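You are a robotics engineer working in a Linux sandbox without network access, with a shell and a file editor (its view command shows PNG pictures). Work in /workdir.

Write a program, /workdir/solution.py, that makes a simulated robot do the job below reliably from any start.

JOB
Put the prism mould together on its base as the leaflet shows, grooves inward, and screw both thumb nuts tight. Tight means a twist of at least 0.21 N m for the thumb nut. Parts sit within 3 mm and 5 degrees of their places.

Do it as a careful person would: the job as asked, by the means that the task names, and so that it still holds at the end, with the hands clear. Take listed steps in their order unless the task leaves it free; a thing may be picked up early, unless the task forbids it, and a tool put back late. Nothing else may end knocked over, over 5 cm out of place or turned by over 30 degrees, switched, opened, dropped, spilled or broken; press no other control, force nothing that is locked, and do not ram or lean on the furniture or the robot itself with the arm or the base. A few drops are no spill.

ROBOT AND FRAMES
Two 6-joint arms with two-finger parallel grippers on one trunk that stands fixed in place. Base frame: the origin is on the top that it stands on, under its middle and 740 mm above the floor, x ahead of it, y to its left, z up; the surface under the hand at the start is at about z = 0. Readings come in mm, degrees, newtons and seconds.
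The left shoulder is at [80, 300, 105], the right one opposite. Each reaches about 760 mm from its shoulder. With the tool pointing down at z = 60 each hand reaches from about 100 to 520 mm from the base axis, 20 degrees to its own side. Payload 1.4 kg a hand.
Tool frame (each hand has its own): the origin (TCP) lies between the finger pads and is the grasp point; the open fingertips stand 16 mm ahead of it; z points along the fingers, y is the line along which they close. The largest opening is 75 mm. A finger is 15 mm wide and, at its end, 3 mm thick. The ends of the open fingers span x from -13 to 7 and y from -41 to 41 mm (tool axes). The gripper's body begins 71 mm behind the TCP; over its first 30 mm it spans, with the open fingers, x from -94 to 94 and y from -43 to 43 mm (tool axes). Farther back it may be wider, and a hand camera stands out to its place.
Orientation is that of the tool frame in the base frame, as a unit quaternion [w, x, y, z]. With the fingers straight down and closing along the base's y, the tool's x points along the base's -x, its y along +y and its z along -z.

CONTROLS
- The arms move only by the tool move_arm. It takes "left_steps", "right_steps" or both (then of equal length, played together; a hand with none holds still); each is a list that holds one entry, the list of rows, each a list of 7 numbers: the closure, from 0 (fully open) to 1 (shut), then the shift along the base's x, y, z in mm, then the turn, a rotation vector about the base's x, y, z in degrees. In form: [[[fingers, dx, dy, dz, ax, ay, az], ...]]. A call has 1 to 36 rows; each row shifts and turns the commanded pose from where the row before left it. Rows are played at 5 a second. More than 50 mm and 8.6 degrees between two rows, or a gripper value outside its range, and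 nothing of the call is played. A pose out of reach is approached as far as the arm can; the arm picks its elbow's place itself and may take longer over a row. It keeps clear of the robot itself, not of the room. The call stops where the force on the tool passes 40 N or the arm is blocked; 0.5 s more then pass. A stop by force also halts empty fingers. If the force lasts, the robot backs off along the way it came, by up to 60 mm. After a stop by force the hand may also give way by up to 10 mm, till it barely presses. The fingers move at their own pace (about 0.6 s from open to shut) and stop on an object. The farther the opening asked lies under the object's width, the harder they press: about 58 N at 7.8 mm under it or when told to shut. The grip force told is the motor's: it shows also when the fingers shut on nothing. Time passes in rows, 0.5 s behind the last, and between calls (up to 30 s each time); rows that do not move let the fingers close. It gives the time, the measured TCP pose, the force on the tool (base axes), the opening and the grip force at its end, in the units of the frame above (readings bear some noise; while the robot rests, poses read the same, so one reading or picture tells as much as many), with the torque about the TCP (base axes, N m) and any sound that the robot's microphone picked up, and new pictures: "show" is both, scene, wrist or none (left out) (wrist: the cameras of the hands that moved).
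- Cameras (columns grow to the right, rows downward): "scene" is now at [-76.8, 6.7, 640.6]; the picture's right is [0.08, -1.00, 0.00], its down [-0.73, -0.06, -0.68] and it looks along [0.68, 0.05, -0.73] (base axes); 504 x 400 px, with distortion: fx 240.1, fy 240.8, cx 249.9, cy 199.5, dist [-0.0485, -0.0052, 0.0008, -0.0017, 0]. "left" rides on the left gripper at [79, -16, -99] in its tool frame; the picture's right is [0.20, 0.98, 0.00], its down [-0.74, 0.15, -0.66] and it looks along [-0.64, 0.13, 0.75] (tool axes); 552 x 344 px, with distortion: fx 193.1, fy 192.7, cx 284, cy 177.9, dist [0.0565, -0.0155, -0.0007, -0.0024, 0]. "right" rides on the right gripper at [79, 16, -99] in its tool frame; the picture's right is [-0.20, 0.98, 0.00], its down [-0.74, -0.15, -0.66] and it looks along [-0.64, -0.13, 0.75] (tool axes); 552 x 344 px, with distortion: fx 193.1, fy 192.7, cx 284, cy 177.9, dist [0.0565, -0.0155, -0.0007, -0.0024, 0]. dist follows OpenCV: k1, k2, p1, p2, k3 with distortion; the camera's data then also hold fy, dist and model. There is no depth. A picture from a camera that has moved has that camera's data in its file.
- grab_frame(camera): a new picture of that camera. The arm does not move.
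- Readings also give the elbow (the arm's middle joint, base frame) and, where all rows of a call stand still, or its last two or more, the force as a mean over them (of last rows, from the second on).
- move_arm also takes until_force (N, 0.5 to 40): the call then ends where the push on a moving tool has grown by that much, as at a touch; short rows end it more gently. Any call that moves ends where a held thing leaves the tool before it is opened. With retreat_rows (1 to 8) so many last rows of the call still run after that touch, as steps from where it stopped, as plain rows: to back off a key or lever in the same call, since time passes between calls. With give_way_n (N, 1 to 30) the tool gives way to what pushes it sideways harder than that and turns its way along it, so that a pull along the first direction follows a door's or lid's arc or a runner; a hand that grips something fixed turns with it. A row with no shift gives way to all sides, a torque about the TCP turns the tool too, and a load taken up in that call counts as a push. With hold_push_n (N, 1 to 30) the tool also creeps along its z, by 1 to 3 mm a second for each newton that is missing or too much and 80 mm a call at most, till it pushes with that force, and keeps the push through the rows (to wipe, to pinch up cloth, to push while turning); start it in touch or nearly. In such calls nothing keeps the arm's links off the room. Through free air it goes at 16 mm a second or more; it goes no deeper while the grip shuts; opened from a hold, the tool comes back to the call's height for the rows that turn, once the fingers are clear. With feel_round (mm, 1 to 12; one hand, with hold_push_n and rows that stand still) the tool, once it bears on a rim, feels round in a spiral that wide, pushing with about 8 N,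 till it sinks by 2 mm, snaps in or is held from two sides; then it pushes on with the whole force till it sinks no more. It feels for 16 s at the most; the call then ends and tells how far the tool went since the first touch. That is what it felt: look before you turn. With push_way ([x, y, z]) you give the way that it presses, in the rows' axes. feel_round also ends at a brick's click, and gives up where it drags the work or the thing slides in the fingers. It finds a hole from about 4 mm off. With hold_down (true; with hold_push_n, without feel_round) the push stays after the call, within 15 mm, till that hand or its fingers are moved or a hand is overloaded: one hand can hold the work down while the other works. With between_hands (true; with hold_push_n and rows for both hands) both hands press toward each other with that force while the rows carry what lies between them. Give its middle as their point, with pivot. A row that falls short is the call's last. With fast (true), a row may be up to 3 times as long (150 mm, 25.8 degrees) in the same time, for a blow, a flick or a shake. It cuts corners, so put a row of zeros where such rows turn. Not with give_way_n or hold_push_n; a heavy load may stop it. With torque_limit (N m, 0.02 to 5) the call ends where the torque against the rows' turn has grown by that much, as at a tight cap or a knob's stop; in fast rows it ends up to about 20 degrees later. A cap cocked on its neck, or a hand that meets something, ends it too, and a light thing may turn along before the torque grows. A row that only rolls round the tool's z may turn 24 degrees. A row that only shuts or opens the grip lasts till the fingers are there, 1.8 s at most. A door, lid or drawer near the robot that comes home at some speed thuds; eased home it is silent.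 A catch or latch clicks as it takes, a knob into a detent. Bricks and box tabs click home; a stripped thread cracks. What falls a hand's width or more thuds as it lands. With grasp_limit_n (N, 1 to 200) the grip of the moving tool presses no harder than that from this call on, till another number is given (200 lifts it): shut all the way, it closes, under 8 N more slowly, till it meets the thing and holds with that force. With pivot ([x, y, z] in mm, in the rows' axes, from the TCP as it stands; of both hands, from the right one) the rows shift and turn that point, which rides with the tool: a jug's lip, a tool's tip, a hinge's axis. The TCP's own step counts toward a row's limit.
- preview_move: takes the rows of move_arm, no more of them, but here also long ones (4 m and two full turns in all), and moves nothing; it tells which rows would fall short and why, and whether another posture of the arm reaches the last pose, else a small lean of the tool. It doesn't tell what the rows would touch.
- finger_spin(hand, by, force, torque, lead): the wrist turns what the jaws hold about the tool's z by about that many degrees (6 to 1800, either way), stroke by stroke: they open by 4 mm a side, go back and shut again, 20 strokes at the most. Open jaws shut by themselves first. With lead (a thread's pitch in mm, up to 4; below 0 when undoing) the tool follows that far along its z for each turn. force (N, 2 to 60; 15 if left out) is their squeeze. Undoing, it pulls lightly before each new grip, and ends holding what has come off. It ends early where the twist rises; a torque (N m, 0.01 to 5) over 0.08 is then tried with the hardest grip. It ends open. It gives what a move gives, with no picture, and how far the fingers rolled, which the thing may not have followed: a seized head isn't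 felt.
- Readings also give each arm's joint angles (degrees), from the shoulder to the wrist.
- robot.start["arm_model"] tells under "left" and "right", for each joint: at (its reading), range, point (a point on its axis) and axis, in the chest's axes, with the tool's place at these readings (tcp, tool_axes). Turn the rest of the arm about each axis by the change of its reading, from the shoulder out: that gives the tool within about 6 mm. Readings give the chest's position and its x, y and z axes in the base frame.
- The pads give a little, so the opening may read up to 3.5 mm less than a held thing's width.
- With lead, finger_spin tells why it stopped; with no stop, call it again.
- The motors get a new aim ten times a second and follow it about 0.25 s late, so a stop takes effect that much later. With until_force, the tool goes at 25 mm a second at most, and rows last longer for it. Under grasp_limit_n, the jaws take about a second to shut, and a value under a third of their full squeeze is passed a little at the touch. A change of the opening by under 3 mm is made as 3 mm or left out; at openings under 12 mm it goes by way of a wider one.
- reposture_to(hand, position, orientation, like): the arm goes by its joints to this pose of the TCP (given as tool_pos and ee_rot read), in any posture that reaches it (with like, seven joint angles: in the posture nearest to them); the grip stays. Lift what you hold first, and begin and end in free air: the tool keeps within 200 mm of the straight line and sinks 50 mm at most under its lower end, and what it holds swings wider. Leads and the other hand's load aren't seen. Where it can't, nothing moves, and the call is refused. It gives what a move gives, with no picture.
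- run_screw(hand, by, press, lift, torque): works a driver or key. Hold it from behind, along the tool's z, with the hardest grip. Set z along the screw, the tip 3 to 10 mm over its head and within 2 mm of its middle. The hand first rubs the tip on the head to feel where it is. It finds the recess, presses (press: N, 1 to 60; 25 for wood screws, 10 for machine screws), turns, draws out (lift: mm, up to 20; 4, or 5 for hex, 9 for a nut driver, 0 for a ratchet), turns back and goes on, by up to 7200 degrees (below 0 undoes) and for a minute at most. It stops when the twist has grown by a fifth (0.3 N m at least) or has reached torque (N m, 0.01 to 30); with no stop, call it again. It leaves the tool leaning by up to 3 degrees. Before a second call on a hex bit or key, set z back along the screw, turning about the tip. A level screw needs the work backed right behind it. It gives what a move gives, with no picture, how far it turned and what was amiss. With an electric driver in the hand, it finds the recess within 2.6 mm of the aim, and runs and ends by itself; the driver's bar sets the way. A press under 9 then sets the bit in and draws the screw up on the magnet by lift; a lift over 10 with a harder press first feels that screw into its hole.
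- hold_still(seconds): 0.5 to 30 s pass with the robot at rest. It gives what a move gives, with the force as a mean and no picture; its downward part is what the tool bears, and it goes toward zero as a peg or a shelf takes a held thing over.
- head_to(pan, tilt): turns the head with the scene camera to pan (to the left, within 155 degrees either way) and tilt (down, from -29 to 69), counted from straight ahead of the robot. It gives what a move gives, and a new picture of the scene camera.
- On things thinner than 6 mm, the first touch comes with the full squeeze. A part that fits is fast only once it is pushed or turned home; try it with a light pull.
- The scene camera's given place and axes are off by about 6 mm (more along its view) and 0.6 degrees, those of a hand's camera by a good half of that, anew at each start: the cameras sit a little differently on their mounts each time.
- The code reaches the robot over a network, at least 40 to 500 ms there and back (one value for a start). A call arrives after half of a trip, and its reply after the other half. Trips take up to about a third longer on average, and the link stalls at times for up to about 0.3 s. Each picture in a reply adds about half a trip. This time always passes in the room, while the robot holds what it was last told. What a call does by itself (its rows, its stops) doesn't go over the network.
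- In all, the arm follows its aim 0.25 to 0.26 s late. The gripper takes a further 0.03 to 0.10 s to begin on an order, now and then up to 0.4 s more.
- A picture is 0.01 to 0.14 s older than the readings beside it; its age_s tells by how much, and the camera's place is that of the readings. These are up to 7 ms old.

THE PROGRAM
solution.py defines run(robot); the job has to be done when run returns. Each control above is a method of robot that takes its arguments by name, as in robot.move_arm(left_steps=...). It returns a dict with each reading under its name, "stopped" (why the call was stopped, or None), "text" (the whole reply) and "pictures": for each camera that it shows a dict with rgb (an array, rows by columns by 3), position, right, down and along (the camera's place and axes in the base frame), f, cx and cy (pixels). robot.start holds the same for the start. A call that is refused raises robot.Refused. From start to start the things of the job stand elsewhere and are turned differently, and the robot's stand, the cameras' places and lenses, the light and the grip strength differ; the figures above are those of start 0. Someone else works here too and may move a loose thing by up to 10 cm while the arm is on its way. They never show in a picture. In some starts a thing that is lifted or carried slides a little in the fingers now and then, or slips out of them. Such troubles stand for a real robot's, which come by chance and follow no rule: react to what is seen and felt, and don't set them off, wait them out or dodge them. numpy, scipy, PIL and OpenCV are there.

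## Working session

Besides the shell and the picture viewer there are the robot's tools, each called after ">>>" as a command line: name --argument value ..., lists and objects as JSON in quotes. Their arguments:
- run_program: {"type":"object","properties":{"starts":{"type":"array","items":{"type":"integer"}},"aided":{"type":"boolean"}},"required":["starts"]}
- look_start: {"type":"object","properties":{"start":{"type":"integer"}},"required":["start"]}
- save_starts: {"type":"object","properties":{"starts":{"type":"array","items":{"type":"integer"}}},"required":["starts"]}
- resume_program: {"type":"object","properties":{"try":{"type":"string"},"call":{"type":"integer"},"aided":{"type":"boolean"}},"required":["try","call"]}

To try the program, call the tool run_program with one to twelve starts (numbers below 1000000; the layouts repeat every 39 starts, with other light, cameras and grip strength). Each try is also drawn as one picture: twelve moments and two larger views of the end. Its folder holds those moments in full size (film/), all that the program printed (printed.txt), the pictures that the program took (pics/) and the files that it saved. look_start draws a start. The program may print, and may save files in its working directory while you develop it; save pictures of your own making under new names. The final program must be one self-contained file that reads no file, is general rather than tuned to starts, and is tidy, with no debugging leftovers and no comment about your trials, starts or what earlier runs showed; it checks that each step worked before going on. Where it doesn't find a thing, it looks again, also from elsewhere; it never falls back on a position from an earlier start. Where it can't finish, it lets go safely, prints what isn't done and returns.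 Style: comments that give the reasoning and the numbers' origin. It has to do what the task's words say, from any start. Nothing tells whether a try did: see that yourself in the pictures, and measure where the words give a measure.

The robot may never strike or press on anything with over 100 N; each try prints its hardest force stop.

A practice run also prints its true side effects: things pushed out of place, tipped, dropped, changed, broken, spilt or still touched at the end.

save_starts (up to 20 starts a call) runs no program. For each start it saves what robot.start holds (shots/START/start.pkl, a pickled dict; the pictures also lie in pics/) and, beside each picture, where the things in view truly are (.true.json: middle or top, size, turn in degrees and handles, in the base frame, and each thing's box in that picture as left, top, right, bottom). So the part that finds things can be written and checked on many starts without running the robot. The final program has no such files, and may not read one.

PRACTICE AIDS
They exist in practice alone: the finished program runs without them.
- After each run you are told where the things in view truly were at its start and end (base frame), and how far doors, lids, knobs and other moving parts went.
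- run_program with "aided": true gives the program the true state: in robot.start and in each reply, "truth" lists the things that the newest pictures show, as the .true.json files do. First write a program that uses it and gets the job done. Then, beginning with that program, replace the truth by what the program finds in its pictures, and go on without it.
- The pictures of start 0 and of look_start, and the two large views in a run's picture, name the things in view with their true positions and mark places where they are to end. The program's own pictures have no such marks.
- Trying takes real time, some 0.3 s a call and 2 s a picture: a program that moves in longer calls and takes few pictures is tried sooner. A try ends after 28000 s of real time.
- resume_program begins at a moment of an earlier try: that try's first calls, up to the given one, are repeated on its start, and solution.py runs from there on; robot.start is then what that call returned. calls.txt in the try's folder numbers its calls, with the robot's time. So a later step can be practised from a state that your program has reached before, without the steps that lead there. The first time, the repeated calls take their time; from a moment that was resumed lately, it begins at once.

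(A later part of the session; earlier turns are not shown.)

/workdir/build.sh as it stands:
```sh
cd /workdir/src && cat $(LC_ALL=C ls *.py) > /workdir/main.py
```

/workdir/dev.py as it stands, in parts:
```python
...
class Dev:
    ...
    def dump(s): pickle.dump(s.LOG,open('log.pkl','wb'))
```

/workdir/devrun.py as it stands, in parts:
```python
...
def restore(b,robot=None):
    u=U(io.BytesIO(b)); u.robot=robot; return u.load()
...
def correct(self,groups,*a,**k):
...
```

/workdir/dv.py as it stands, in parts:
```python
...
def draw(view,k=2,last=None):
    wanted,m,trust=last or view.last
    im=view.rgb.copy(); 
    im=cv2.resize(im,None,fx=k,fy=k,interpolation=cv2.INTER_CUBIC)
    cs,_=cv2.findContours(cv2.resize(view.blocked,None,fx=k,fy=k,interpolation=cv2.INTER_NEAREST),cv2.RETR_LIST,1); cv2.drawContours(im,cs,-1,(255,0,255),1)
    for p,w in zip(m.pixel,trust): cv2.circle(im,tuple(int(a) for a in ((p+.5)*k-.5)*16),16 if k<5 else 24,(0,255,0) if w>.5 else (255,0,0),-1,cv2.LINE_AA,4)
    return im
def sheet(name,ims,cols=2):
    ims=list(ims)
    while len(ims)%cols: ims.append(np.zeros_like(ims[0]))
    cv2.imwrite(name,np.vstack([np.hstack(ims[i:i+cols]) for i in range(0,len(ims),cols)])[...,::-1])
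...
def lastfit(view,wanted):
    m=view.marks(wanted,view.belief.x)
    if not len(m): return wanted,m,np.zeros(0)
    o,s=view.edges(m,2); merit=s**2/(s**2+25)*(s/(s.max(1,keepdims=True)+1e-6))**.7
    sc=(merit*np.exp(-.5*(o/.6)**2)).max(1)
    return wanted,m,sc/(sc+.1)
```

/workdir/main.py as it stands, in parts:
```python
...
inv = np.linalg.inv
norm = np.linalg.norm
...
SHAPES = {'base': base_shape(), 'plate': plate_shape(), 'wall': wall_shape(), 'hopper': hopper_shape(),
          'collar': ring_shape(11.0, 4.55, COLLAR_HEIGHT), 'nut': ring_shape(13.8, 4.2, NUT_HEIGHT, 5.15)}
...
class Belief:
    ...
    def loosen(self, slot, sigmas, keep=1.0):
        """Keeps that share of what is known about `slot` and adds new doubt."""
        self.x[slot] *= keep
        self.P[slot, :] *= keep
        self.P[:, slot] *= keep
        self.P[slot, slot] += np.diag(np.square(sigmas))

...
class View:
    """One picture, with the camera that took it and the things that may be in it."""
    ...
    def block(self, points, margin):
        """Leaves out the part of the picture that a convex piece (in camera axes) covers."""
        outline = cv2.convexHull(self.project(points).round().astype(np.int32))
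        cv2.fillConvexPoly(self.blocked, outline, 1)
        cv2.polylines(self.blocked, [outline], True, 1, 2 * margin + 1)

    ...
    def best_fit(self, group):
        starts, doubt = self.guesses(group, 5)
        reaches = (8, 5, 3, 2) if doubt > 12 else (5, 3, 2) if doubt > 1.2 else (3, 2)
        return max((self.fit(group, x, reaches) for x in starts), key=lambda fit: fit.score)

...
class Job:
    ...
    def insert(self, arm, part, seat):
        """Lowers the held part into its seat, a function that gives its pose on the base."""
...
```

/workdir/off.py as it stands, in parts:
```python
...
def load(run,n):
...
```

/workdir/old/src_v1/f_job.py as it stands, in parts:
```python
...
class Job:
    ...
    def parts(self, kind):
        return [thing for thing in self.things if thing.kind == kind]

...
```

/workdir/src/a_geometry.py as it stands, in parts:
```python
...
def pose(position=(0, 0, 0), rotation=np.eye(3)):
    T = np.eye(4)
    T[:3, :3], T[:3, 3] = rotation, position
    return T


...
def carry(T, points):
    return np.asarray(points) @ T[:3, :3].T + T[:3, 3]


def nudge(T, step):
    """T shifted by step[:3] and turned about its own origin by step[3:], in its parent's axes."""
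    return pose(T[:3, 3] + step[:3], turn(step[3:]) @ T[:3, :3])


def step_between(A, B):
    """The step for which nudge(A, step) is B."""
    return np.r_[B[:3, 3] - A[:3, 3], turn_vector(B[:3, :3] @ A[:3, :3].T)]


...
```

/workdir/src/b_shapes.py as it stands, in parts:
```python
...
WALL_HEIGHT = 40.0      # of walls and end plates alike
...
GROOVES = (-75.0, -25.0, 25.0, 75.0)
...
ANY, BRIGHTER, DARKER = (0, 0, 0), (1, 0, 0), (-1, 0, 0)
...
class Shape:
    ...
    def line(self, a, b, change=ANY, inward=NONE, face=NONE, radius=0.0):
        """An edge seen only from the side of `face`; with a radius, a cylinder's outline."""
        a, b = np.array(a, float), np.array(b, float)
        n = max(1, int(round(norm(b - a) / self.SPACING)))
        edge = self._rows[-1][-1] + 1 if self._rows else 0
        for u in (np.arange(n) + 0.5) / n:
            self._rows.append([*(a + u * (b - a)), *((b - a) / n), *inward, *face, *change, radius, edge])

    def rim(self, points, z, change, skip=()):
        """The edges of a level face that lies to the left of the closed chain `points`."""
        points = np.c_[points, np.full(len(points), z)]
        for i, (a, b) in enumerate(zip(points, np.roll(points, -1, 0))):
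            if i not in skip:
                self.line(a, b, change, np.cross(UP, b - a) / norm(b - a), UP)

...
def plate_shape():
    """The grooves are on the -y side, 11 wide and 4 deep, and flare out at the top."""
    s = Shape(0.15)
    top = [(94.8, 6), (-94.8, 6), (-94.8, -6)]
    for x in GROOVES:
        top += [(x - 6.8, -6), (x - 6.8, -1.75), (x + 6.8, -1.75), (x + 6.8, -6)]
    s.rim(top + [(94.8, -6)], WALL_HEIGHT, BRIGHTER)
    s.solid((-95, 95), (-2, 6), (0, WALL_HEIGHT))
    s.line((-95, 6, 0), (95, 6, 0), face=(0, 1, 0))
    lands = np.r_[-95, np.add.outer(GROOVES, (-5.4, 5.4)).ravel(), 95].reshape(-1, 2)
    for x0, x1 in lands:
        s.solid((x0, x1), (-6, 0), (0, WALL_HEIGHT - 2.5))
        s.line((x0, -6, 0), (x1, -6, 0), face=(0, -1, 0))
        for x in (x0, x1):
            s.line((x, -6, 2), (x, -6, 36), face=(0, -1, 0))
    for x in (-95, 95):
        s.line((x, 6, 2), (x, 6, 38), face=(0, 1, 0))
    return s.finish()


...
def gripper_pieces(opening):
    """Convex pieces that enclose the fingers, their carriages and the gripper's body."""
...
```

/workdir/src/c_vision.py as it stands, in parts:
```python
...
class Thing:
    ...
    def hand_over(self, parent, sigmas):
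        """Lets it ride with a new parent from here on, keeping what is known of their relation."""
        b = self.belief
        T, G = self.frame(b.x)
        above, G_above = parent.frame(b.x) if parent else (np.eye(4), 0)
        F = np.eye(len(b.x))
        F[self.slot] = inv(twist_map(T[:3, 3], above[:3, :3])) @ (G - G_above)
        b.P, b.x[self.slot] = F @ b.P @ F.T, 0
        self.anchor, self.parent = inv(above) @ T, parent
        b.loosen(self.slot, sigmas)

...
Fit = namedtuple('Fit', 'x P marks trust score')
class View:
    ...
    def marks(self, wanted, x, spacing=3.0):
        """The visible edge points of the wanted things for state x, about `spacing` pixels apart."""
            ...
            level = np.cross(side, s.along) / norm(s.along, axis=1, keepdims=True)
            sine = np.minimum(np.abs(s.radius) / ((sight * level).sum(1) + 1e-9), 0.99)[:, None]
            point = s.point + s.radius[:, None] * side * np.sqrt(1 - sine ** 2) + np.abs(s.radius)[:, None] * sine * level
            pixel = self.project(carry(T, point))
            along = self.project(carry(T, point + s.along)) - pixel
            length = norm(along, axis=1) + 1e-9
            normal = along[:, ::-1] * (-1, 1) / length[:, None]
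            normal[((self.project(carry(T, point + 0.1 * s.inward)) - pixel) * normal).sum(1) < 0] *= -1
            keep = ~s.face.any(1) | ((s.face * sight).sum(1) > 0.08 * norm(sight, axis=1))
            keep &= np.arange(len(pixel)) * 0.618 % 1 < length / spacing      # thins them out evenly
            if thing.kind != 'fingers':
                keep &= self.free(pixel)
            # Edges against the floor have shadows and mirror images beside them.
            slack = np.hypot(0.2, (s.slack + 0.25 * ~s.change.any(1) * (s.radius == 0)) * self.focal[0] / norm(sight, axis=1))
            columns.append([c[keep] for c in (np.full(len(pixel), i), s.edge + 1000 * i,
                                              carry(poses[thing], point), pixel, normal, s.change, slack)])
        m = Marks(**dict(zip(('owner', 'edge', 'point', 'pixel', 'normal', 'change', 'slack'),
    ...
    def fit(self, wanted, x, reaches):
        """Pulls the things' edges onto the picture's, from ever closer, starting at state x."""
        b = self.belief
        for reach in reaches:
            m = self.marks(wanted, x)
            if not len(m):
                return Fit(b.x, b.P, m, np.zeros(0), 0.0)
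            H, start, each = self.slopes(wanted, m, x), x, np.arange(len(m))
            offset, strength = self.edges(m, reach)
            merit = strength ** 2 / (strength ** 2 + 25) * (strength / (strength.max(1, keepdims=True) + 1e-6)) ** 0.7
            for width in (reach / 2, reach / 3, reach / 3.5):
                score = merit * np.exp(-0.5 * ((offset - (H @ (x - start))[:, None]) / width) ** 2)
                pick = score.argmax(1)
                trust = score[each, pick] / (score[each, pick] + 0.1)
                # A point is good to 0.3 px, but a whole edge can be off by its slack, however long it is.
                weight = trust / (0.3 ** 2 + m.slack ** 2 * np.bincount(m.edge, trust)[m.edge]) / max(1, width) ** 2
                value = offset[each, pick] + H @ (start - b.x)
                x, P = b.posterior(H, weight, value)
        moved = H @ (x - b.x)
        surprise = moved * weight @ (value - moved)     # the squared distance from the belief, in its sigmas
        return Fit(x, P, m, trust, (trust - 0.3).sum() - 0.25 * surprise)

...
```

```bash
cd /workdir; cat > t24.py <<'E'
import sys,pickle,glob,numpy as np
sys.path.insert(0,'/workdir')
import devrun; from main import *; from dv import *; from builtins import print
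names={'prism mould base':'base','mould wall':'wall','grooved end plate':'plate','filling hopper':'hopper','spacer collar':'collar','thumb nut':'nut'}
for run in sys.argv[1:]:
    print('==',run); cur=None; line=''
    for f in sorted(glob.glob(f'runs/{run}/looks/[0-9]*.pkl')):
        d=pickle.load(open(f,'rb')); job=devrun.restore(d['job'])
        arms=[a for a in job.arms if a.held]
        if not arms:
            if line: print(line)
            cur=None; line=''; continue
        a=arms[0]; h=a.held
        if cur is None: cur=h.local; line=f'{f[-7:-4]} {a.name[0]} {h.kind}:'
        p=a.pose@cur; H=h.shape.boxes[:,1,2].max(); c=carry(p,(0,0,H/2))
        tr=[t for t in d['truth'] or [] if names.get(t['name'])==h.kind and np.hypot(*(np.array(t['centre'][:2])-c[:2]))<30]
        if not tr: line+=' ?'; continue
        t=tr[0]; tilt=np.degrees(np.arccos(min(1,p[2,2])))
        e=step_between(cur,h.local)
        line+=' | z%+.0f t%.0f/%.0f (%+.0f %+.0f %+.0f)'%(t['centre'][2]-c[2],t.get('tilt',-1),tilt,e[0],e[2],e[4])
E
python t24.py 019_start15 019_start19 019_start22 019_start35 | cut -c1-260
```

```text
== 019_start15
005 l plate: | z+1 t0/0 (+0 +0 +0) | z+1 t2/1 (+0 +4 +2) | z+1 t1/1 (-1 +3 +0) | z-1 t0/1 (-1 +3 -1)
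013 r plate: | z+0 t0/0 (+0 +0 +0) | z+0 t2/2 (+0 -0 -0) | z+0 t2/1 (+0 +0 -0) | z+1 t1/1 (-0 +0 -0) | z+1 t1/0 (-0 +0 -0)
022 l wall: | z+0 t1/0 (+0 +0 +0) | z-1 t0/1 (-0 +0 +0) | z+0 t1/0 (-0 -0 +0) | z+0 t0/1 (-0 -0 +0)
030 l wall: | z-0 t1/1 (+0 +0 +0) | z-1 t0/0 (-0 +0 -0) | z-1 t0/0 (-0 +0 -0) | z-1 t0/0 (-0 +0 -0) | z-1 t0/0 (-0 +0 -0)
039 l wall: | z+0 t0/0 (+0 +0 +0) | z-1 t0/0 (-0 +0 +0) | z-1 t0/0 (-0 -0 -0) | z-1 t1/1 (-0 -0 -0)
047 l wall: | z+0 t1/1 (+0 +0 +0) | z-2 t0/1 (+0 +0 -0) | z-2 t0/0 (-1 -0 +0) | z-2 t0/0 (-1 -0 +0) | z-2 t0/0 (-1 -0 +0)
056 r hopper: | z+1 t1/1 (+0 +0 +0) | z-2 t1/1 (-0 +0 +0) | z+0 t1/0 (-0 +1 +0) | z-1 t0/0 (-0 +1 +0) | z-0 t1/1 (-0 +1 +0) | z-0 t1/0 (-0 +1 +0)
066 r collar: | z+0 t2/2 (+0 +0 +0) | z-1 t0/1 (-0 -0 -0) | z-0 t1/1 (-0 +0 +0) | z-1 t0/0 (-0 +0 +0) | z-1 t1/0 (-0 +0 +0)
075 r collar: | z-0 t1/1 (+0 +0 +0) | z-2 t1/0 (-0 +0 +0)
080 l collar: | z-0 t0/0 (+0 +0 +0) | z+2 t0/0 (-0 -0 +0) | z+2 t0/0 (+0 -0 +0) | z+1 t1/1 (+0 -1 +0)
088 r nut: | z-0 t0/0 (+0 +0 +0) | z-3 t0/1 (-0 +0 +0)
093 r nut: | z-0 t1/1 (+0 +0 +0) | z+1 t4/4 (+0 +0 +0) | z+1 t1/1 (+0 +0 +0) | z+1 t0/1 (+0 +0 +0) | z+1 t1/1 (+0 +0 +0) | z+2 t1/0 (+0 -0 +0) | z+1 t0/1 (+0 -0 +0) | z+2 t0/0 (+0 -0 +0) | z+2 t0/1 (+0 -0 +0)
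139 r nut: | z+0 t2/2 (+0 +0 +0) | z-2 t0/1 (-0 +0 +0)
144 l nut: | z+0 t0/0 (+0 +0 +0) | z+1 t1/0 (+1 +0 -0) | z+2 t0/0 (+1 -0 -0) | z+2 t0/0 (+1 -0 -0)
== 019_start19
005 l plate: | z+0 t0/0 (+0 +0 +0) | z+0 t1/1 (-0 -0 +0) | z+0 t2/2 (-0 +0 -0) | z+0 t1/1 (-1 +0 -1) | z+0 t1/0 (-1 +0 -1)
014 r plate: | z-0 t1/1 (+0 +0 +0) | z-1 t1/0 (-0 -0 +0) | z-0 t1/1 (-1 +0 -0) | z-0 t1/1 (-1 +0 -0) | z+0 t1/0 (-1 +0 -0)
023 l wall: | z-0 t1/1 (+0 +0 +0) | z-2 t1/1 (+0 +0 +0) | z-1 t0/0 (+1 -0 +0) | z+1 t0/0 (+1 -0 +0)
031 l wall: | z-0 t1/1 (+0 +0 +0) | z-2 t1/1 (-1 +0 +0) | z-0 t1/1 (-1 -0 +0) | z-1 t1/0 (-1 -0 -0) | z-0 t0/0 (-1 -0 -0)
== 019_start22
005 l plate: | z-0 t0/1 (+0 +0 +0) | z+1 t1/0 (+0 +0 -0) | z+1 t2/2 (-0 +0 -0) | z+1 t0/0 (-0 +0 -1)
013 r plate: | z+0 t0/0 (+0 +0 +0) | z-1 t0/0 (+1 +0 -0) | z-0 t2/2 (-0 +0 -1) | z+1 t3/2 (-0 +0 -1) | z+1 t3/2 (-0 +0 -1) | z+0 t2/1 (-0 +0 -1) | z+1 t2/2 (-0 -0 -1) | z+1 t3/2 (-0 -0 -1) | z-0 t2/1 (-0 -0 -1) | z-0 t2/1 (-0 -0 -1) | z+0 t2/1 (-0 -0 -1) | z+0
035 r plate: | z-0 t0/0 (+0 +0 +0) | z+0 t3/3 (+2 +4 +3) | z+0 t6/6 (-1 +12 +7) | z+0 t6/6 (-0 +12 +7) | z+0 t7/7 (-0 +12 +7)
044 l wall: | z+0 t1/1 (+0 +0 +0) | z-2 t1/0 (-0 +0 -0) | z-0 t0/0 (-0 -0 -0) | z-0 t1/1 (-0 -0 -0) | z-0 t0/0 (-0 -0 -0)
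053 l wall: | z-0 t0/0 (+0 +0 +0) | z-1 t1/0 (-0 +0 -0) | z-0 t0/0 (+0 -0 -0) | z-1 t1/1 (+0 -0 -0)
061 l wall: | z+0 t0/0 (+0 +0 +0) | z-2 t0/0 (-0 +0 +0) | z-1 t0/0 (-1 -0 -0) | z-1 t0/0 (-1 -0 -0)
069 l wall: | z+1 t1/1 (+0 +0 +0) | z-3 t1/1 (-0 +0 -0) | z-2 t0/0 (-0 -0 -0) | z-2 t0/1 (-0 -0 -0)
077 r hopper: | z+1 t1/0 (+0 +0 +0) | z-2 t1/1 (-0 +0 -0) | z-0 t1/0 (-0 +0 -0) | z-0 t0/0 (-0 +0 -0)
085 r collar: | z-1 t1/1 (+0 +0 +0) | z+0 t0/0 (-0 -0 +0) | z-0 t0/0 (+0 -0 +0) | z-0 t0/0 (+0 -0 +0)
093 l collar: | z+0 t2/2 (+0 +0 +0) | z+1 t3/2 (-0 -0 +0) | z+0 t0/0 (-0 -0 +0) | z+0 t1/1 (+0 -0 +0)
101 r nut: | z-0 t0/0 (+0 +0 +0) | z-1 t1/0 (-0 -0 +0) | z-1 t1/0 (-0 +0 +0) | z-1 t1/1 (-0 +0 +0) | z-0 t0/1 (-0 +0 +0)
121 r nut: | z+0 t1/1 (+0 +0 +0) | z-2 t1/1 (+0 +0 +0)
126 l nut: | z+0 t2/2 (+0 +0 +0) | z+3 t1/1 (-0 -0 -0) | z+2 t1/1 (+0 -1 -0) | z+2 t0/0 (+0 -1 -0)
== 019_start35
005 l plate: | z-1 t0/0 (+0 +0 +0) | z-1 t0/0 (+0 -0 -0) | z+0 t3/3 (+0 +1 -2) | z-0 t1/2 (-0 +1 -3) | z-1 t3/3 (-0 -0 -3) | z-0 t2/2 (+0 +6 +2) | z-1 t3/3 (+1 +7 +3)
016 r plate: | z+0 t0/0 (+0 +0 +0) | z-2 t3/1 (-0 -0 +0) | z-2 t1/2 (-0 +1 -1) | z-2 t1/1 (-0 +1 -1) | z-2 t1/1 (-1 +2 -1)
025 l wall: | z+0 t0/0 (+0 +0 +0) | z-5 t2/1 (+0 +0 -0) | z-4 t3/1 (+1 -0 -0) | z-5 t1/2 (+2 -0 +2) | z-4 t1/2 (+2 +1 +3)
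034 l wall: | z-0 t0/1 (+0 +0 +0) | z-1 t0/0 (-2 +0 -0) | z-0 t1/1 (-2 -0 -1) | z-0 t2/2 (-2 -1 -2)
042 l wall: | z-0 t0/0 (+0 +0 +0) | z-2 t0/0 (-1 -0 +0) | z-1 t0/0 (-1 -0 +0) | z-1 t0/1 (-1 -0 +0)
050 l wall: | z-0 t1/1 (+0 +0 +0) | z-7 t4/0 (-0 +0 -0) | z-7 t3/1 (+2 +2 +2) | z-7 t2/2 (+2 +3 +2) | z-7 t2/2 (+2 +3 +2)
059 r hopper: | z+1 t0/0 (+0 +0 +0) | z-2 t0/1 (-0 +0 +0) | z-1 t1/1 (-0 +0 +0) | z-0 t0/0 (-0 +0 +0) | z-0 t0/0 (-0 +0 +0)
068 r collar: | z-0 t1/1 (+0 +0 +0) | z-0 t1/0 (-0 -0 +0) | z-1 t1/0 (-0 -0 +0) | z-0 t0/0 (-0 -0 +0)
076 r collar: | z+0 t1/1 (+0 +0 +0) | z-4 t1/0 (-0 +0 +0)
081 l collar: | z-0 t0/0 (+0 +0 +0) | z+1 t1/1 (+0 -0 +0) | z+0 t1/1 (+0 -0 +1) | z+1 t1/1 (+0 -0 +1)
089 r nut: | z+0 t0/0 (+0 +0 +0) | z-1 t1/1 (-0 +0 +0) | z-1 t1/1 (-0 +0 +1) | z+0 t0/1 (-0 +1 +0)
108 r nut: | z-0 t0/0 (+0 +0 +0) | z-4 t1/1 (-0 +0 +0)
113 l nut: | z+0 t1/0 (+0 +0 +0) | z+1 t1/1 (-0 -0 +0) | z+1 t0/0 (-0 -0 +0) | z+1 t0/1 (-0 -0 +0)
```

```bash
cd /workdir; cat > rl.py <<'E'
"""reload a look"""
import sys,pickle,glob,numpy as np
sys.path.insert(0,'/workdir')
import devrun, main; from main import *; from dv import *; from builtins import print
main.print=lambda *a:None
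def load(run,k):
    d=pickle.load(open(f'runs/{run}/looks/%03d.pkl'%k,'rb')); job=devrun.restore(d['job'])
    arm=getattr(job,d['arm'])
    for t in job.parts: t.shape=SHAPES[t.kind]
    pic=dict(f=d['focal'][0],fy=d['focal'][1],cx=d['centre'][0]+.5,cy=d['centre'][1]+.5,dist=d['dist'],rgb=cv2.imdecode(d['rgb'],1))
    view=View(pic,arm.camera,job.things)
    for piece in gripper_pieces(arm.opening): view.block(carry(inv(arm.camera.local),piece),3)
    groups=[[job.parts[i] if i>=0 else arm.fingers for i in g] for g in d['ids']]
    jolts={job.parts[i]:j for i,j in d['jolts'].items()}
    return d,job,arm,view,groups,jolts
def crop(view,wanted,box,k=5):
    view.last=lastfit(view,wanted); im=draw(view,k); x0,y0,x1,y1=box
    return im[y0*k:y1*k,x0*k:x1*k]
E
cat > t25.py <<'E'
from rl import *
ims=[]
for run,k in (('019_start22',35),('019_start35',5)):
    d,job,arm,view,groups,jolts=load(run,k)
    box=(200,0,330,170) if arm.name=='right' else (240,0,370,170)
    ims.append(crop(view,[arm.held],box,4))
    view.correct(groups,jolts); ims.append(crop(view,[arm.held],box,4))
sheet('v/a.png',ims,4)
E
python t25.py
```

```text
(no output)
```

View /workdir/v/a.png

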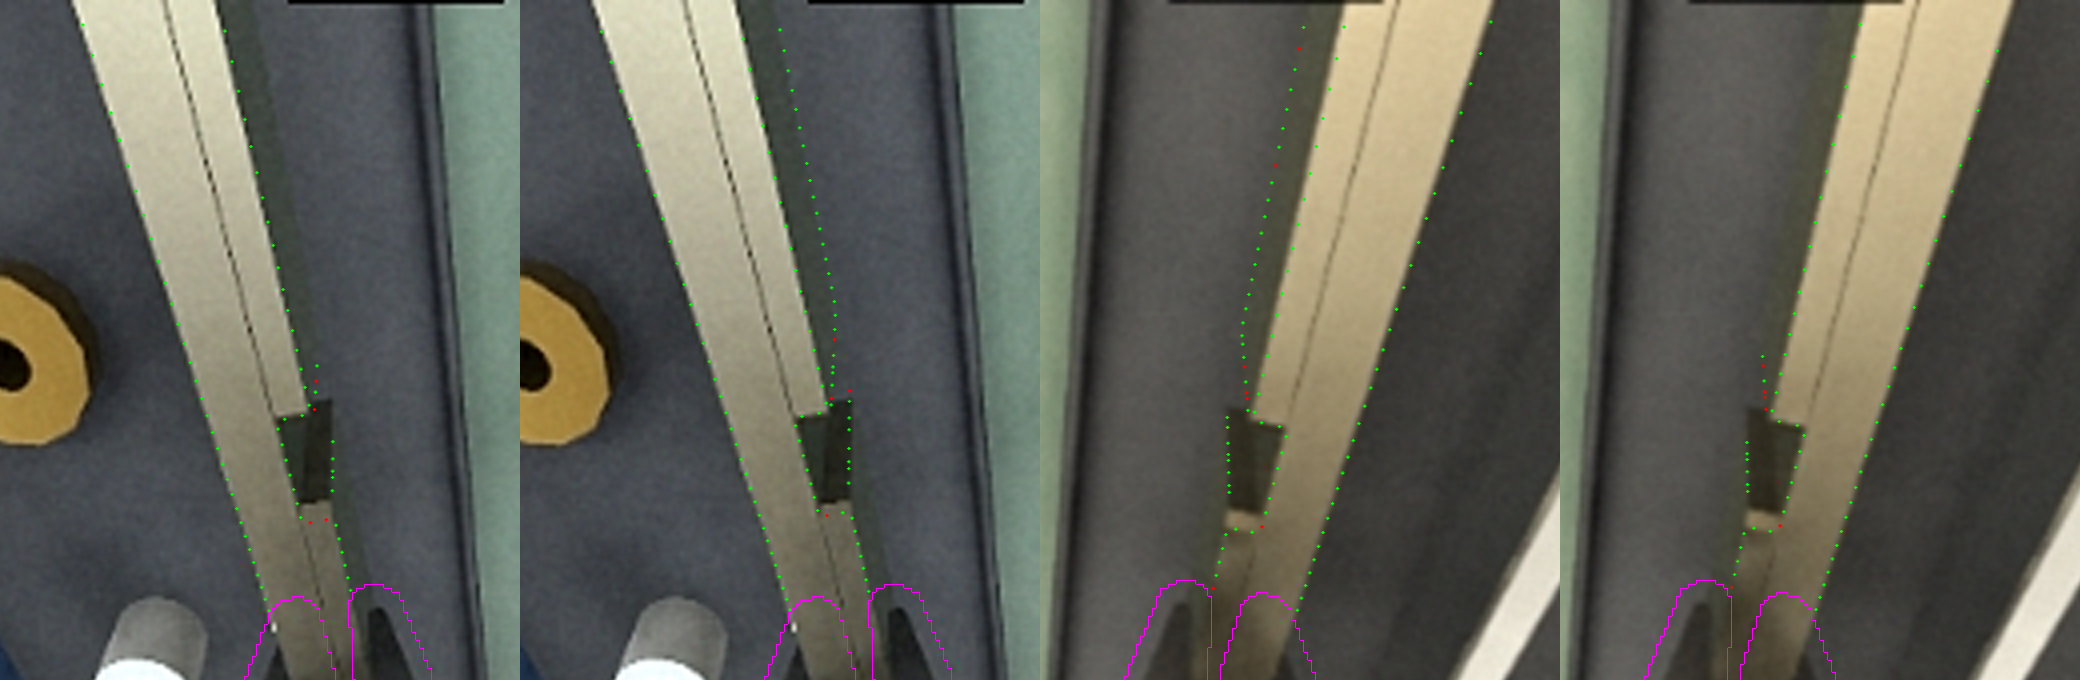

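```bash
cd /workdir; cat > t26.py <<'E'
from rl import *
import os
kinds=sys.argv[1].split(',')
seqs=[]
if os.path.exists('/tmp/seqs.pkl'): seqs=pickle.load(open('/tmp/seqs.pkl','rb'))
else:
  for run in sorted(os.listdir('runs')):
    if run[:3]<'018': continue
    cur=None
    for f in sorted(glob.glob(f'runs/{run}/looks/[0-9]*.pkl')):
        d=pickle.load(open(f,'rb')); job=devrun.restore(d['job']); arms=[a for a in job.arms if a.held and a.name==d['arm']]
        if not arms: cur=None; continue
        if cur is None: cur=[]; seqs.append((run,arms[0].held.kind,cur))
        cur.append(int(f[-7:-4]))
  pickle.dump(seqs,open('/tmp/seqs.pkl','wb'))
for run,kind,ks in seqs:
    if kind not in kinds: continue
    d,job,arm,view,groups,jolts=load(run,ks[0]); h=arm.held; b=job.belief; L0=h.local; line=f'{run[4:]} {ks[0]} {arm.name[0]} {kind}:'
    for n,k in enumerate(ks[:6]):
        d=pickle.load(open(f'runs/{run}/looks/%03d.pkl'%k,'rb'))
        pic=dict(f=d['focal'][0],fy=d['focal'][1],cx=d['centre'][0]+.5,cy=d['centre'][1]+.5,dist=d['dist'],rgb=cv2.imdecode(d['rgb'],1))
        view=View(pic,arm.camera,[h])
        for piece in gripper_pieces(arm.opening): view.block(carry(inv(arm.camera.local),piece),3)
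        calm=view.best_fit([h]); P=b.P.copy(); b.loosen(h.slot,SLID); o=view.best_fit([h]); b.P=P
        e=step_between(L0,nudge(h.anchor,o.x[h.slot]))
        line+=' |%+.1f %+.1f %+.1f d%+.0f'%(e[0],e[2],e[4],o.score-calm.score)
        view.correct([[h]],{h:SLID})
    e=step_between(L0,h.local); print(line,'=> %+.1f %+.1f %+.1f'%(e[0],e[2],e[4]),h.marks)
E
python t26.py plate,wall
```

```text
start15 5 l plate: |+0.6 +4.2 +1.7 d+6 |+0.9 +7.2 +2.9 d+7 |+6.2 +5.8 -6.1 d-8 |+9.9 +7.2 -1.0 d-4 => +1.9 +8.7 +4.7 96
start15 13 r plate: |+0.4 -0.5 -0.1 d+0 |-0.3 +0.4 -0.3 d+1 |-0.8 +0.1 -1.2 d+0 |-0.8 +0.1 -0.9 d-1 |-0.7 +0.0 -1.0 d-0 => -0.1 +0.2 -0.2 115
start15 22 l wall: |-0.7 -1.8 -1.6 d-3 |-0.5 -1.1 -0.0 d+2 |-0.5 -0.7 +0.0 d+1 |-1.6 -2.2 -1.3 d+6 => -1.6 -2.2 -1.3 76
start15 30 l wall: |-0.2 +0.2 -0.2 d-1 |-0.2 +0.0 -0.1 d+1 |-0.2 -0.2 -0.1 d+0 |-0.2 -0.1 -0.2 d+1 |-2.5 -2.5 -2.9 d+2 => -0.1 +0.0 -0.1 91
start15 39 l wall: |-0.9 +1.3 -0.4 d-2 |-0.6 -0.7 -0.3 d+1 |-0.6 -0.8 -0.3 d+2 |-3.2 -2.8 -3.2 d+1 => -0.4 +0.0 +0.0 82
start15 47 l wall: |+1.9 +0.8 +2.8 d+1 |-1.1 -2.3 -0.3 d+25 |-1.2 -1.9 -0.4 d+1 |-1.2 -1.7 -0.4 d+3 |-2.0 -2.2 -1.2 d+3 => -1.4 -1.8 -0.6 65
start19 5 l plate: |+3.0 +3.4 +4.6 d+1 |-1.6 -0.1 -1.7 d+2 |-1.6 -0.0 -1.7 d+1 |-0.7 +1.5 -0.3 d+4 |-1.3 +0.0 -1.4 d+1 => -0.3 +0.1 -0.1 65
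start19 14 r plate: |-0.0 +0.0 +0.2 d-4 |-1.0 +0.5 -0.6 d+4 |-1.5 +0.3 -1.2 d+5 |-1.1 +0.0 -1.1 d+9 |-1.3 +0.3 -1.2 d+0 => -1.2 +0.2 -1.1 95
start19 23 l wall: |+0.1 -2.1 -1.8 d+3 |+0.6 -2.3 -0.0 d+2 |+0.5 -0.3 +0.1 d-0 |-2.2 -3.3 -3.0 d+4 => +0.5 -0.2 +0.1 74
start19 31 l wall: |-1.4 -1.2 -0.4 d+3 |-1.4 -2.0 -0.4 d+7 |-1.4 -2.1 -0.5 d+0 |-1.4 -1.9 -0.5 d+0 |-2.3 -3.2 -1.5 d+2 => -1.6 -2.3 -0.7 64
start22 5 l plate: |+0.6 -1.0 -2.6 d-3 |-0.6 +0.1 -1.1 d-1 |-0.5 +0.1 -1.0 d+1 |-0.4 +1.9 +0.3 d+4 => +0.1 +0.2 -0.3 99
start22 13 r plate: |+3.9 +6.6 +5.5 d-6 |-0.1 +0.5 -0.9 d+6 |-0.3 +0.1 -1.4 d+1 |-0.3 -0.1 -1.2 d+1 |-0.3 -0.0 -1.1 d+1 |-0.2 -0.1 -1.0 d+2 => -0.4 +0.0 -1.3 95
start22 35 r plate: |+1.9 +3.9 +3.2 d+11 |+0.1 +9.1 +5.8 d+8 |+0.3 +10.1 +6.1 d+8 |+2.9 +6.8 +5.6 d+5 |+3.1 +12.1 +11.1 d+2 => +4.5 +10.4 +11.4 116
start22 44 l wall: |-0.5 +0.8 -0.2 d+0 |-0.4 -1.3 -0.3 d+2 |-0.3 -1.9 -0.4 d+2 |-0.4 -0.0 -0.2 d+0 |-1.7 -1.5 -1.7 d-1 => -0.3 +0.0 -0.0 98
start22 53 l wall: |-0.1 +0.9 -0.1 d-1 |+0.0 -0.4 -0.2 d+1 |-0.0 -0.1 -0.2 d+1 |-1.1 -1.5 -1.5 d+2 => +0.0 +0.0 -0.1 98
start22 61 l wall: |-0.8 +1.3 -0.1 d-1 |-0.7 -0.7 -0.2 d-1 |-0.7 -0.5 -0.2 d-0 |-1.9 -1.5 -1.6 d+1 => -0.5 +0.0 +0.0 99
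start22 69 l wall: |-0.7 +1.8 -0.3 d+2 |-0.5 -0.7 -0.4 d+1 |-0.5 -0.5 -0.4 d+1 |-1.7 -1.2 -1.8 d+0 => -0.3 +0.1 -0.1 96
start35 5 l plate: |+1.4 -0.5 -1.4 d-2 |+0.3 +0.5 -2.1 d+9 |+1.1 +6.7 +3.2 d+2 |-1.9 +0.5 -2.1 d+5 |-2.4 +0.4 -3.2 d-0 |-2.1 +0.5 -2.8 d-0 => -2.1 +0.4 -2.7 74
start35 16 r plate: |+0.7 +1.8 +1.6 d-6 |-1.2 +2.1 -1.9 d+26 |-1.8 +2.1 -2.6 d+0 |-1.7 +2.3 -2.4 d+0 |-1.8 +2.1 -2.5 d-0 => -1.7 +2.2 -2.4 110
start35 25 l wall: |-0.2 +0.3 -0.3 d+1 |+1.3 -0.3 +0.2 d+1 |+1.7 -0.2 +2.2 d+6 |+1.1 +0.8 +0.4 d+3 |+2.6 +3.0 +3.6 d+3 => +1.8 +1.1 +2.6 88
start35 34 l wall: |-1.8 +0.3 -0.3 d+9 |-1.8 +0.4 -0.2 d+1 |-1.7 -0.2 -0.2 d+0 |-3.8 -2.7 -2.7 d-2 => -1.7 -0.2 -0.3 92
start35 42 l wall: |-1.4 +0.0 -1.9 d+2 |-0.8 -0.6 -0.1 d+1 |-0.8 -0.6 -0.1 d+1 |+0.8 +1.2 +1.6 d-1 => -0.7 +0.0 +0.0 87
start35 50 l wall: |-0.6 +0.4 -0.4 d+2 |+1.6 +2.3 +1.6 d+7 |+1.7 +2.9 +1.8 d+1 |+1.7 +3.2 +1.9 d+1 |-0.8 +1.1 -0.7 d+4 => +1.5 +2.9 +1.6 86
```

```bash
cd /workdir; cp -r src old/src_v2; python - <<'E'
import re
p='src/b_shapes.py'; s=open(p).read()
s=s.replace('''    s.rim(top + [(94.8, -6)], WALL_HEIGHT, BRIGHTER)
''','''    s.rim(top + [(94.8, -6)], WALL_HEIGHT, BRIGHTER, skip=range(3, 19, 2))
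    for x, u in itertools.product(GROOVES, (1, -1)):    # a flare is as bright as the top, so in sight its lower edge counts
        for half, z, face in ((6.8, WALL_HEIGHT, (u * 0.9, 0, -0.44)), (5.4, WALL_HEIGHT - 2.5, (-u * 0.85, 0, 0.53))):
            s.line((x + u * half, -6, z), (x + u * half, -2, z), BRIGHTER, (u, 0, 0), face)
''')
open(p,'w').write(s)
p='src/c_vision.py'; s=open(p).read()
s=s.replace("> 0.08 * norm(sight, axis=1))","> 0.05 * norm(sight, axis=1))")
s=s.replace('''        b = self.belief
        for reach in reaches:
''','''        b = self.belief
        expected = len(self.marks(wanted, b.x))
        for reach in reaches:
''')
s=s.replace('''        return Fit(x, P, m, trust, (trust - 0.3).sum() - 0.25 * surprise)''','''        # A state gains nothing by bringing more edges into sight.
        return Fit(x, P, m, trust, (trust - 0.3).mean() * min(len(m), expected) - 0.25 * surprise)''')
open(p,'w').write(s)
E
sh build.sh; python t26.py plate,wall; python t25.py
```

```text
start15 5 l plate: |-1.1 -2.0 -2.5 d-0 |-0.8 +1.7 -1.3 d+3 |-1.8 -1.0 -3.0 d+1 |-1.8 -1.2 -3.0 d-0 => -0.1 +0.0 -0.4 101
start15 13 r plate: |+0.1 -1.5 -0.9 d+1 |-0.4 -0.3 -1.0 d+0 |-1.1 -0.9 -2.1 d-1 |-1.0 -0.9 -1.8 d-2 |-1.0 -0.9 -1.9 d-1 => -0.0 -0.1 -0.4 116
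start15 22 l wall: |-0.7 -1.8 -1.6 d-4 |-0.5 -1.1 -0.0 d-0 |-0.5 -0.7 +0.0 d-0 |-1.6 -2.2 -1.3 d+4 => -0.5 -0.0 +0.1 95
start15 30 l wall: |-0.2 +0.2 -0.2 d-1 |-0.2 +0.0 -0.1 d+0 |-0.2 -0.2 -0.1 d+0 |-0.2 -0.0 -0.1 d+0 |-2.5 -2.6 -2.9 d-1 => -0.1 +0.0 -0.1 99
start15 39 l wall: |-0.9 +1.2 -0.4 d+1 |-0.6 -0.7 -0.3 d+0 |-0.6 -0.9 -0.3 d+1 |-0.2 +0.0 +0.3 d+0 => -0.4 +0.0 +0.0 98
start15 47 l wall: |-1.2 -0.7 -0.3 d+2 |-1.1 -2.1 -0.3 d+6 |-1.2 -2.0 -0.5 d+0 |-1.2 -1.7 -0.4 d+0 |-2.0 -2.3 -1.2 d+3 => -1.4 -1.8 -0.6 95
start19 5 l plate: |-0.4 -3.0 -1.9 d-0 |-1.4 -2.0 -2.8 d+1 |-1.5 -2.1 -2.9 d-0 |-1.3 -1.9 -2.6 d-0 |-1.2 -1.9 -2.6 d-1 => +0.1 -0.4 -0.3 102
start19 14 r plate: |+0.0 -0.3 -0.4 d-0 |-1.3 -1.6 -2.2 d-1 |-0.7 +0.4 -1.1 d+1 |-0.6 +0.3 -1.1 d-1 |-0.6 +0.3 -1.1 d-1 => -0.1 -0.3 -0.3 113
start19 23 l wall: |+0.5 -1.6 +0.0 d+4 |+0.6 -2.4 -0.0 d+3 |+0.5 -0.3 +0.1 d+0 |-2.2 -3.3 -3.0 d+0 => +0.5 -0.2 +0.1 98
start19 31 l wall: |-1.4 -1.0 -0.4 d+2 |-1.4 -2.0 -0.4 d+6 |-1.4 -2.1 -0.5 d+0 |-1.4 -1.9 -0.5 d+0 |-2.3 -3.2 -1.5 d+2 => -1.6 -2.3 -0.7 94
start22 5 l plate: |-0.1 -2.7 -2.0 d+0 |-1.0 -2.0 -2.8 d+1 |-0.9 -1.8 -2.7 d+0 |-0.9 -1.8 -2.8 d-1 => +0.3 -0.2 -0.3 105
start22 13 r plate: |+0.3 -2.1 -1.8 d+0 |-0.3 -1.6 -2.4 d-1 |-0.2 -1.3 -2.1 d-2 |+0.1 -1.3 -1.7 d-0 |-0.0 -1.1 -1.7 d-2 |+0.1 -1.2 -1.6 d-0 => +0.6 -0.2 -0.5 119
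start22 35 r plate: |-0.4 -1.6 -1.8 d-1 |-1.0 -0.7 -2.1 d+1 |-1.1 -1.1 -2.5 d+0 |-1.0 -0.8 -2.2 d-1 |-0.3 +0.3 -1.2 d+1 => +0.1 -0.0 -0.5 118
start22 44 l wall: |-0.5 +0.8 -0.2 d+0 |-0.4 -1.3 -0.3 d+2 |-0.3 -1.9 -0.4 d+2 |-0.4 -0.0 -0.2 d+0 |-1.7 -1.5 -1.7 d-1 => -0.3 +0.0 -0.0 98
start22 53 l wall: |-0.1 +0.9 -0.1 d-1 |+0.0 -0.4 -0.2 d+0 |-0.0 -0.1 -0.2 d+1 |-1.1 -1.5 -1.5 d+2 => +0.0 +0.0 -0.1 98
start22 61 l wall: |-0.8 +1.3 -0.1 d-1 |-0.7 -0.7 -0.2 d-0 |-0.7 -0.5 -0.2 d+0 |-1.9 -1.5 -1.6 d+1 => -0.5 +0.0 +0.0 99
start22 69 l wall: |-0.7 +1.8 -0.3 d+1 |-0.5 -0.7 -0.4 d+1 |-0.5 -0.5 -0.4 d+1 |-1.7 -1.2 -1.8 d+0 => -0.3 +0.1 -0.1 96
start35 5 l plate: |+0.8 -0.1 -0.2 d-3 |-1.5 -1.1 -2.7 d+1 |-1.6 -1.3 -2.9 d+1 |-1.5 -1.3 -2.8 d+2 |-1.6 -0.8 -3.1 d+5 |-1.4 -1.2 -3.2 d+3 => +0.0 -0.1 -0.4 108
start35 16 r plate: |-0.2 -2.1 -1.1 d-1 |-1.2 +0.9 -3.0 d+27 |-1.9 -0.2 -4.2 d-1 |-1.8 -0.1 -4.1 d-0 |-1.9 -0.1 -4.2 d-1 => -1.8 -0.0 -4.1 109
start35 25 l wall: |-0.6 -0.4 -2.0 d-0 |+1.3 -0.4 +0.2 d+2 |+1.2 -1.8 -0.0 d+4 |+1.0 +1.3 +0.4 d+4 |-2.8 -3.2 -4.0 d-0 => +0.7 -0.1 -0.1 96
start35 34 l wall: |-1.8 +0.4 -0.3 d+7 |-1.8 +0.4 -0.2 d+1 |-1.7 -0.2 -0.2 d+0 |-3.8 -2.7 -2.7 d-3 => -1.7 -0.2 -0.3 94
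start35 42 l wall: |-1.9 -1.6 -5.2 d+0 |-0.8 -0.5 -0.1 d+1 |-0.8 -0.7 -0.2 d+1 |-3.5 -2.9 -3.1 d-3 => -0.7 +0.0 +0.0 95
start35 50 l wall: |-0.6 +0.4 -0.4 d+1 |+1.6 +2.3 +1.6 d+6 |+1.7 +2.9 +1.8 d+0 |+1.7 +3.2 +1.9 d-0 |-0.8 +1.2 -0.7 d+3 => +1.5 +2.9 +1.6 98
```

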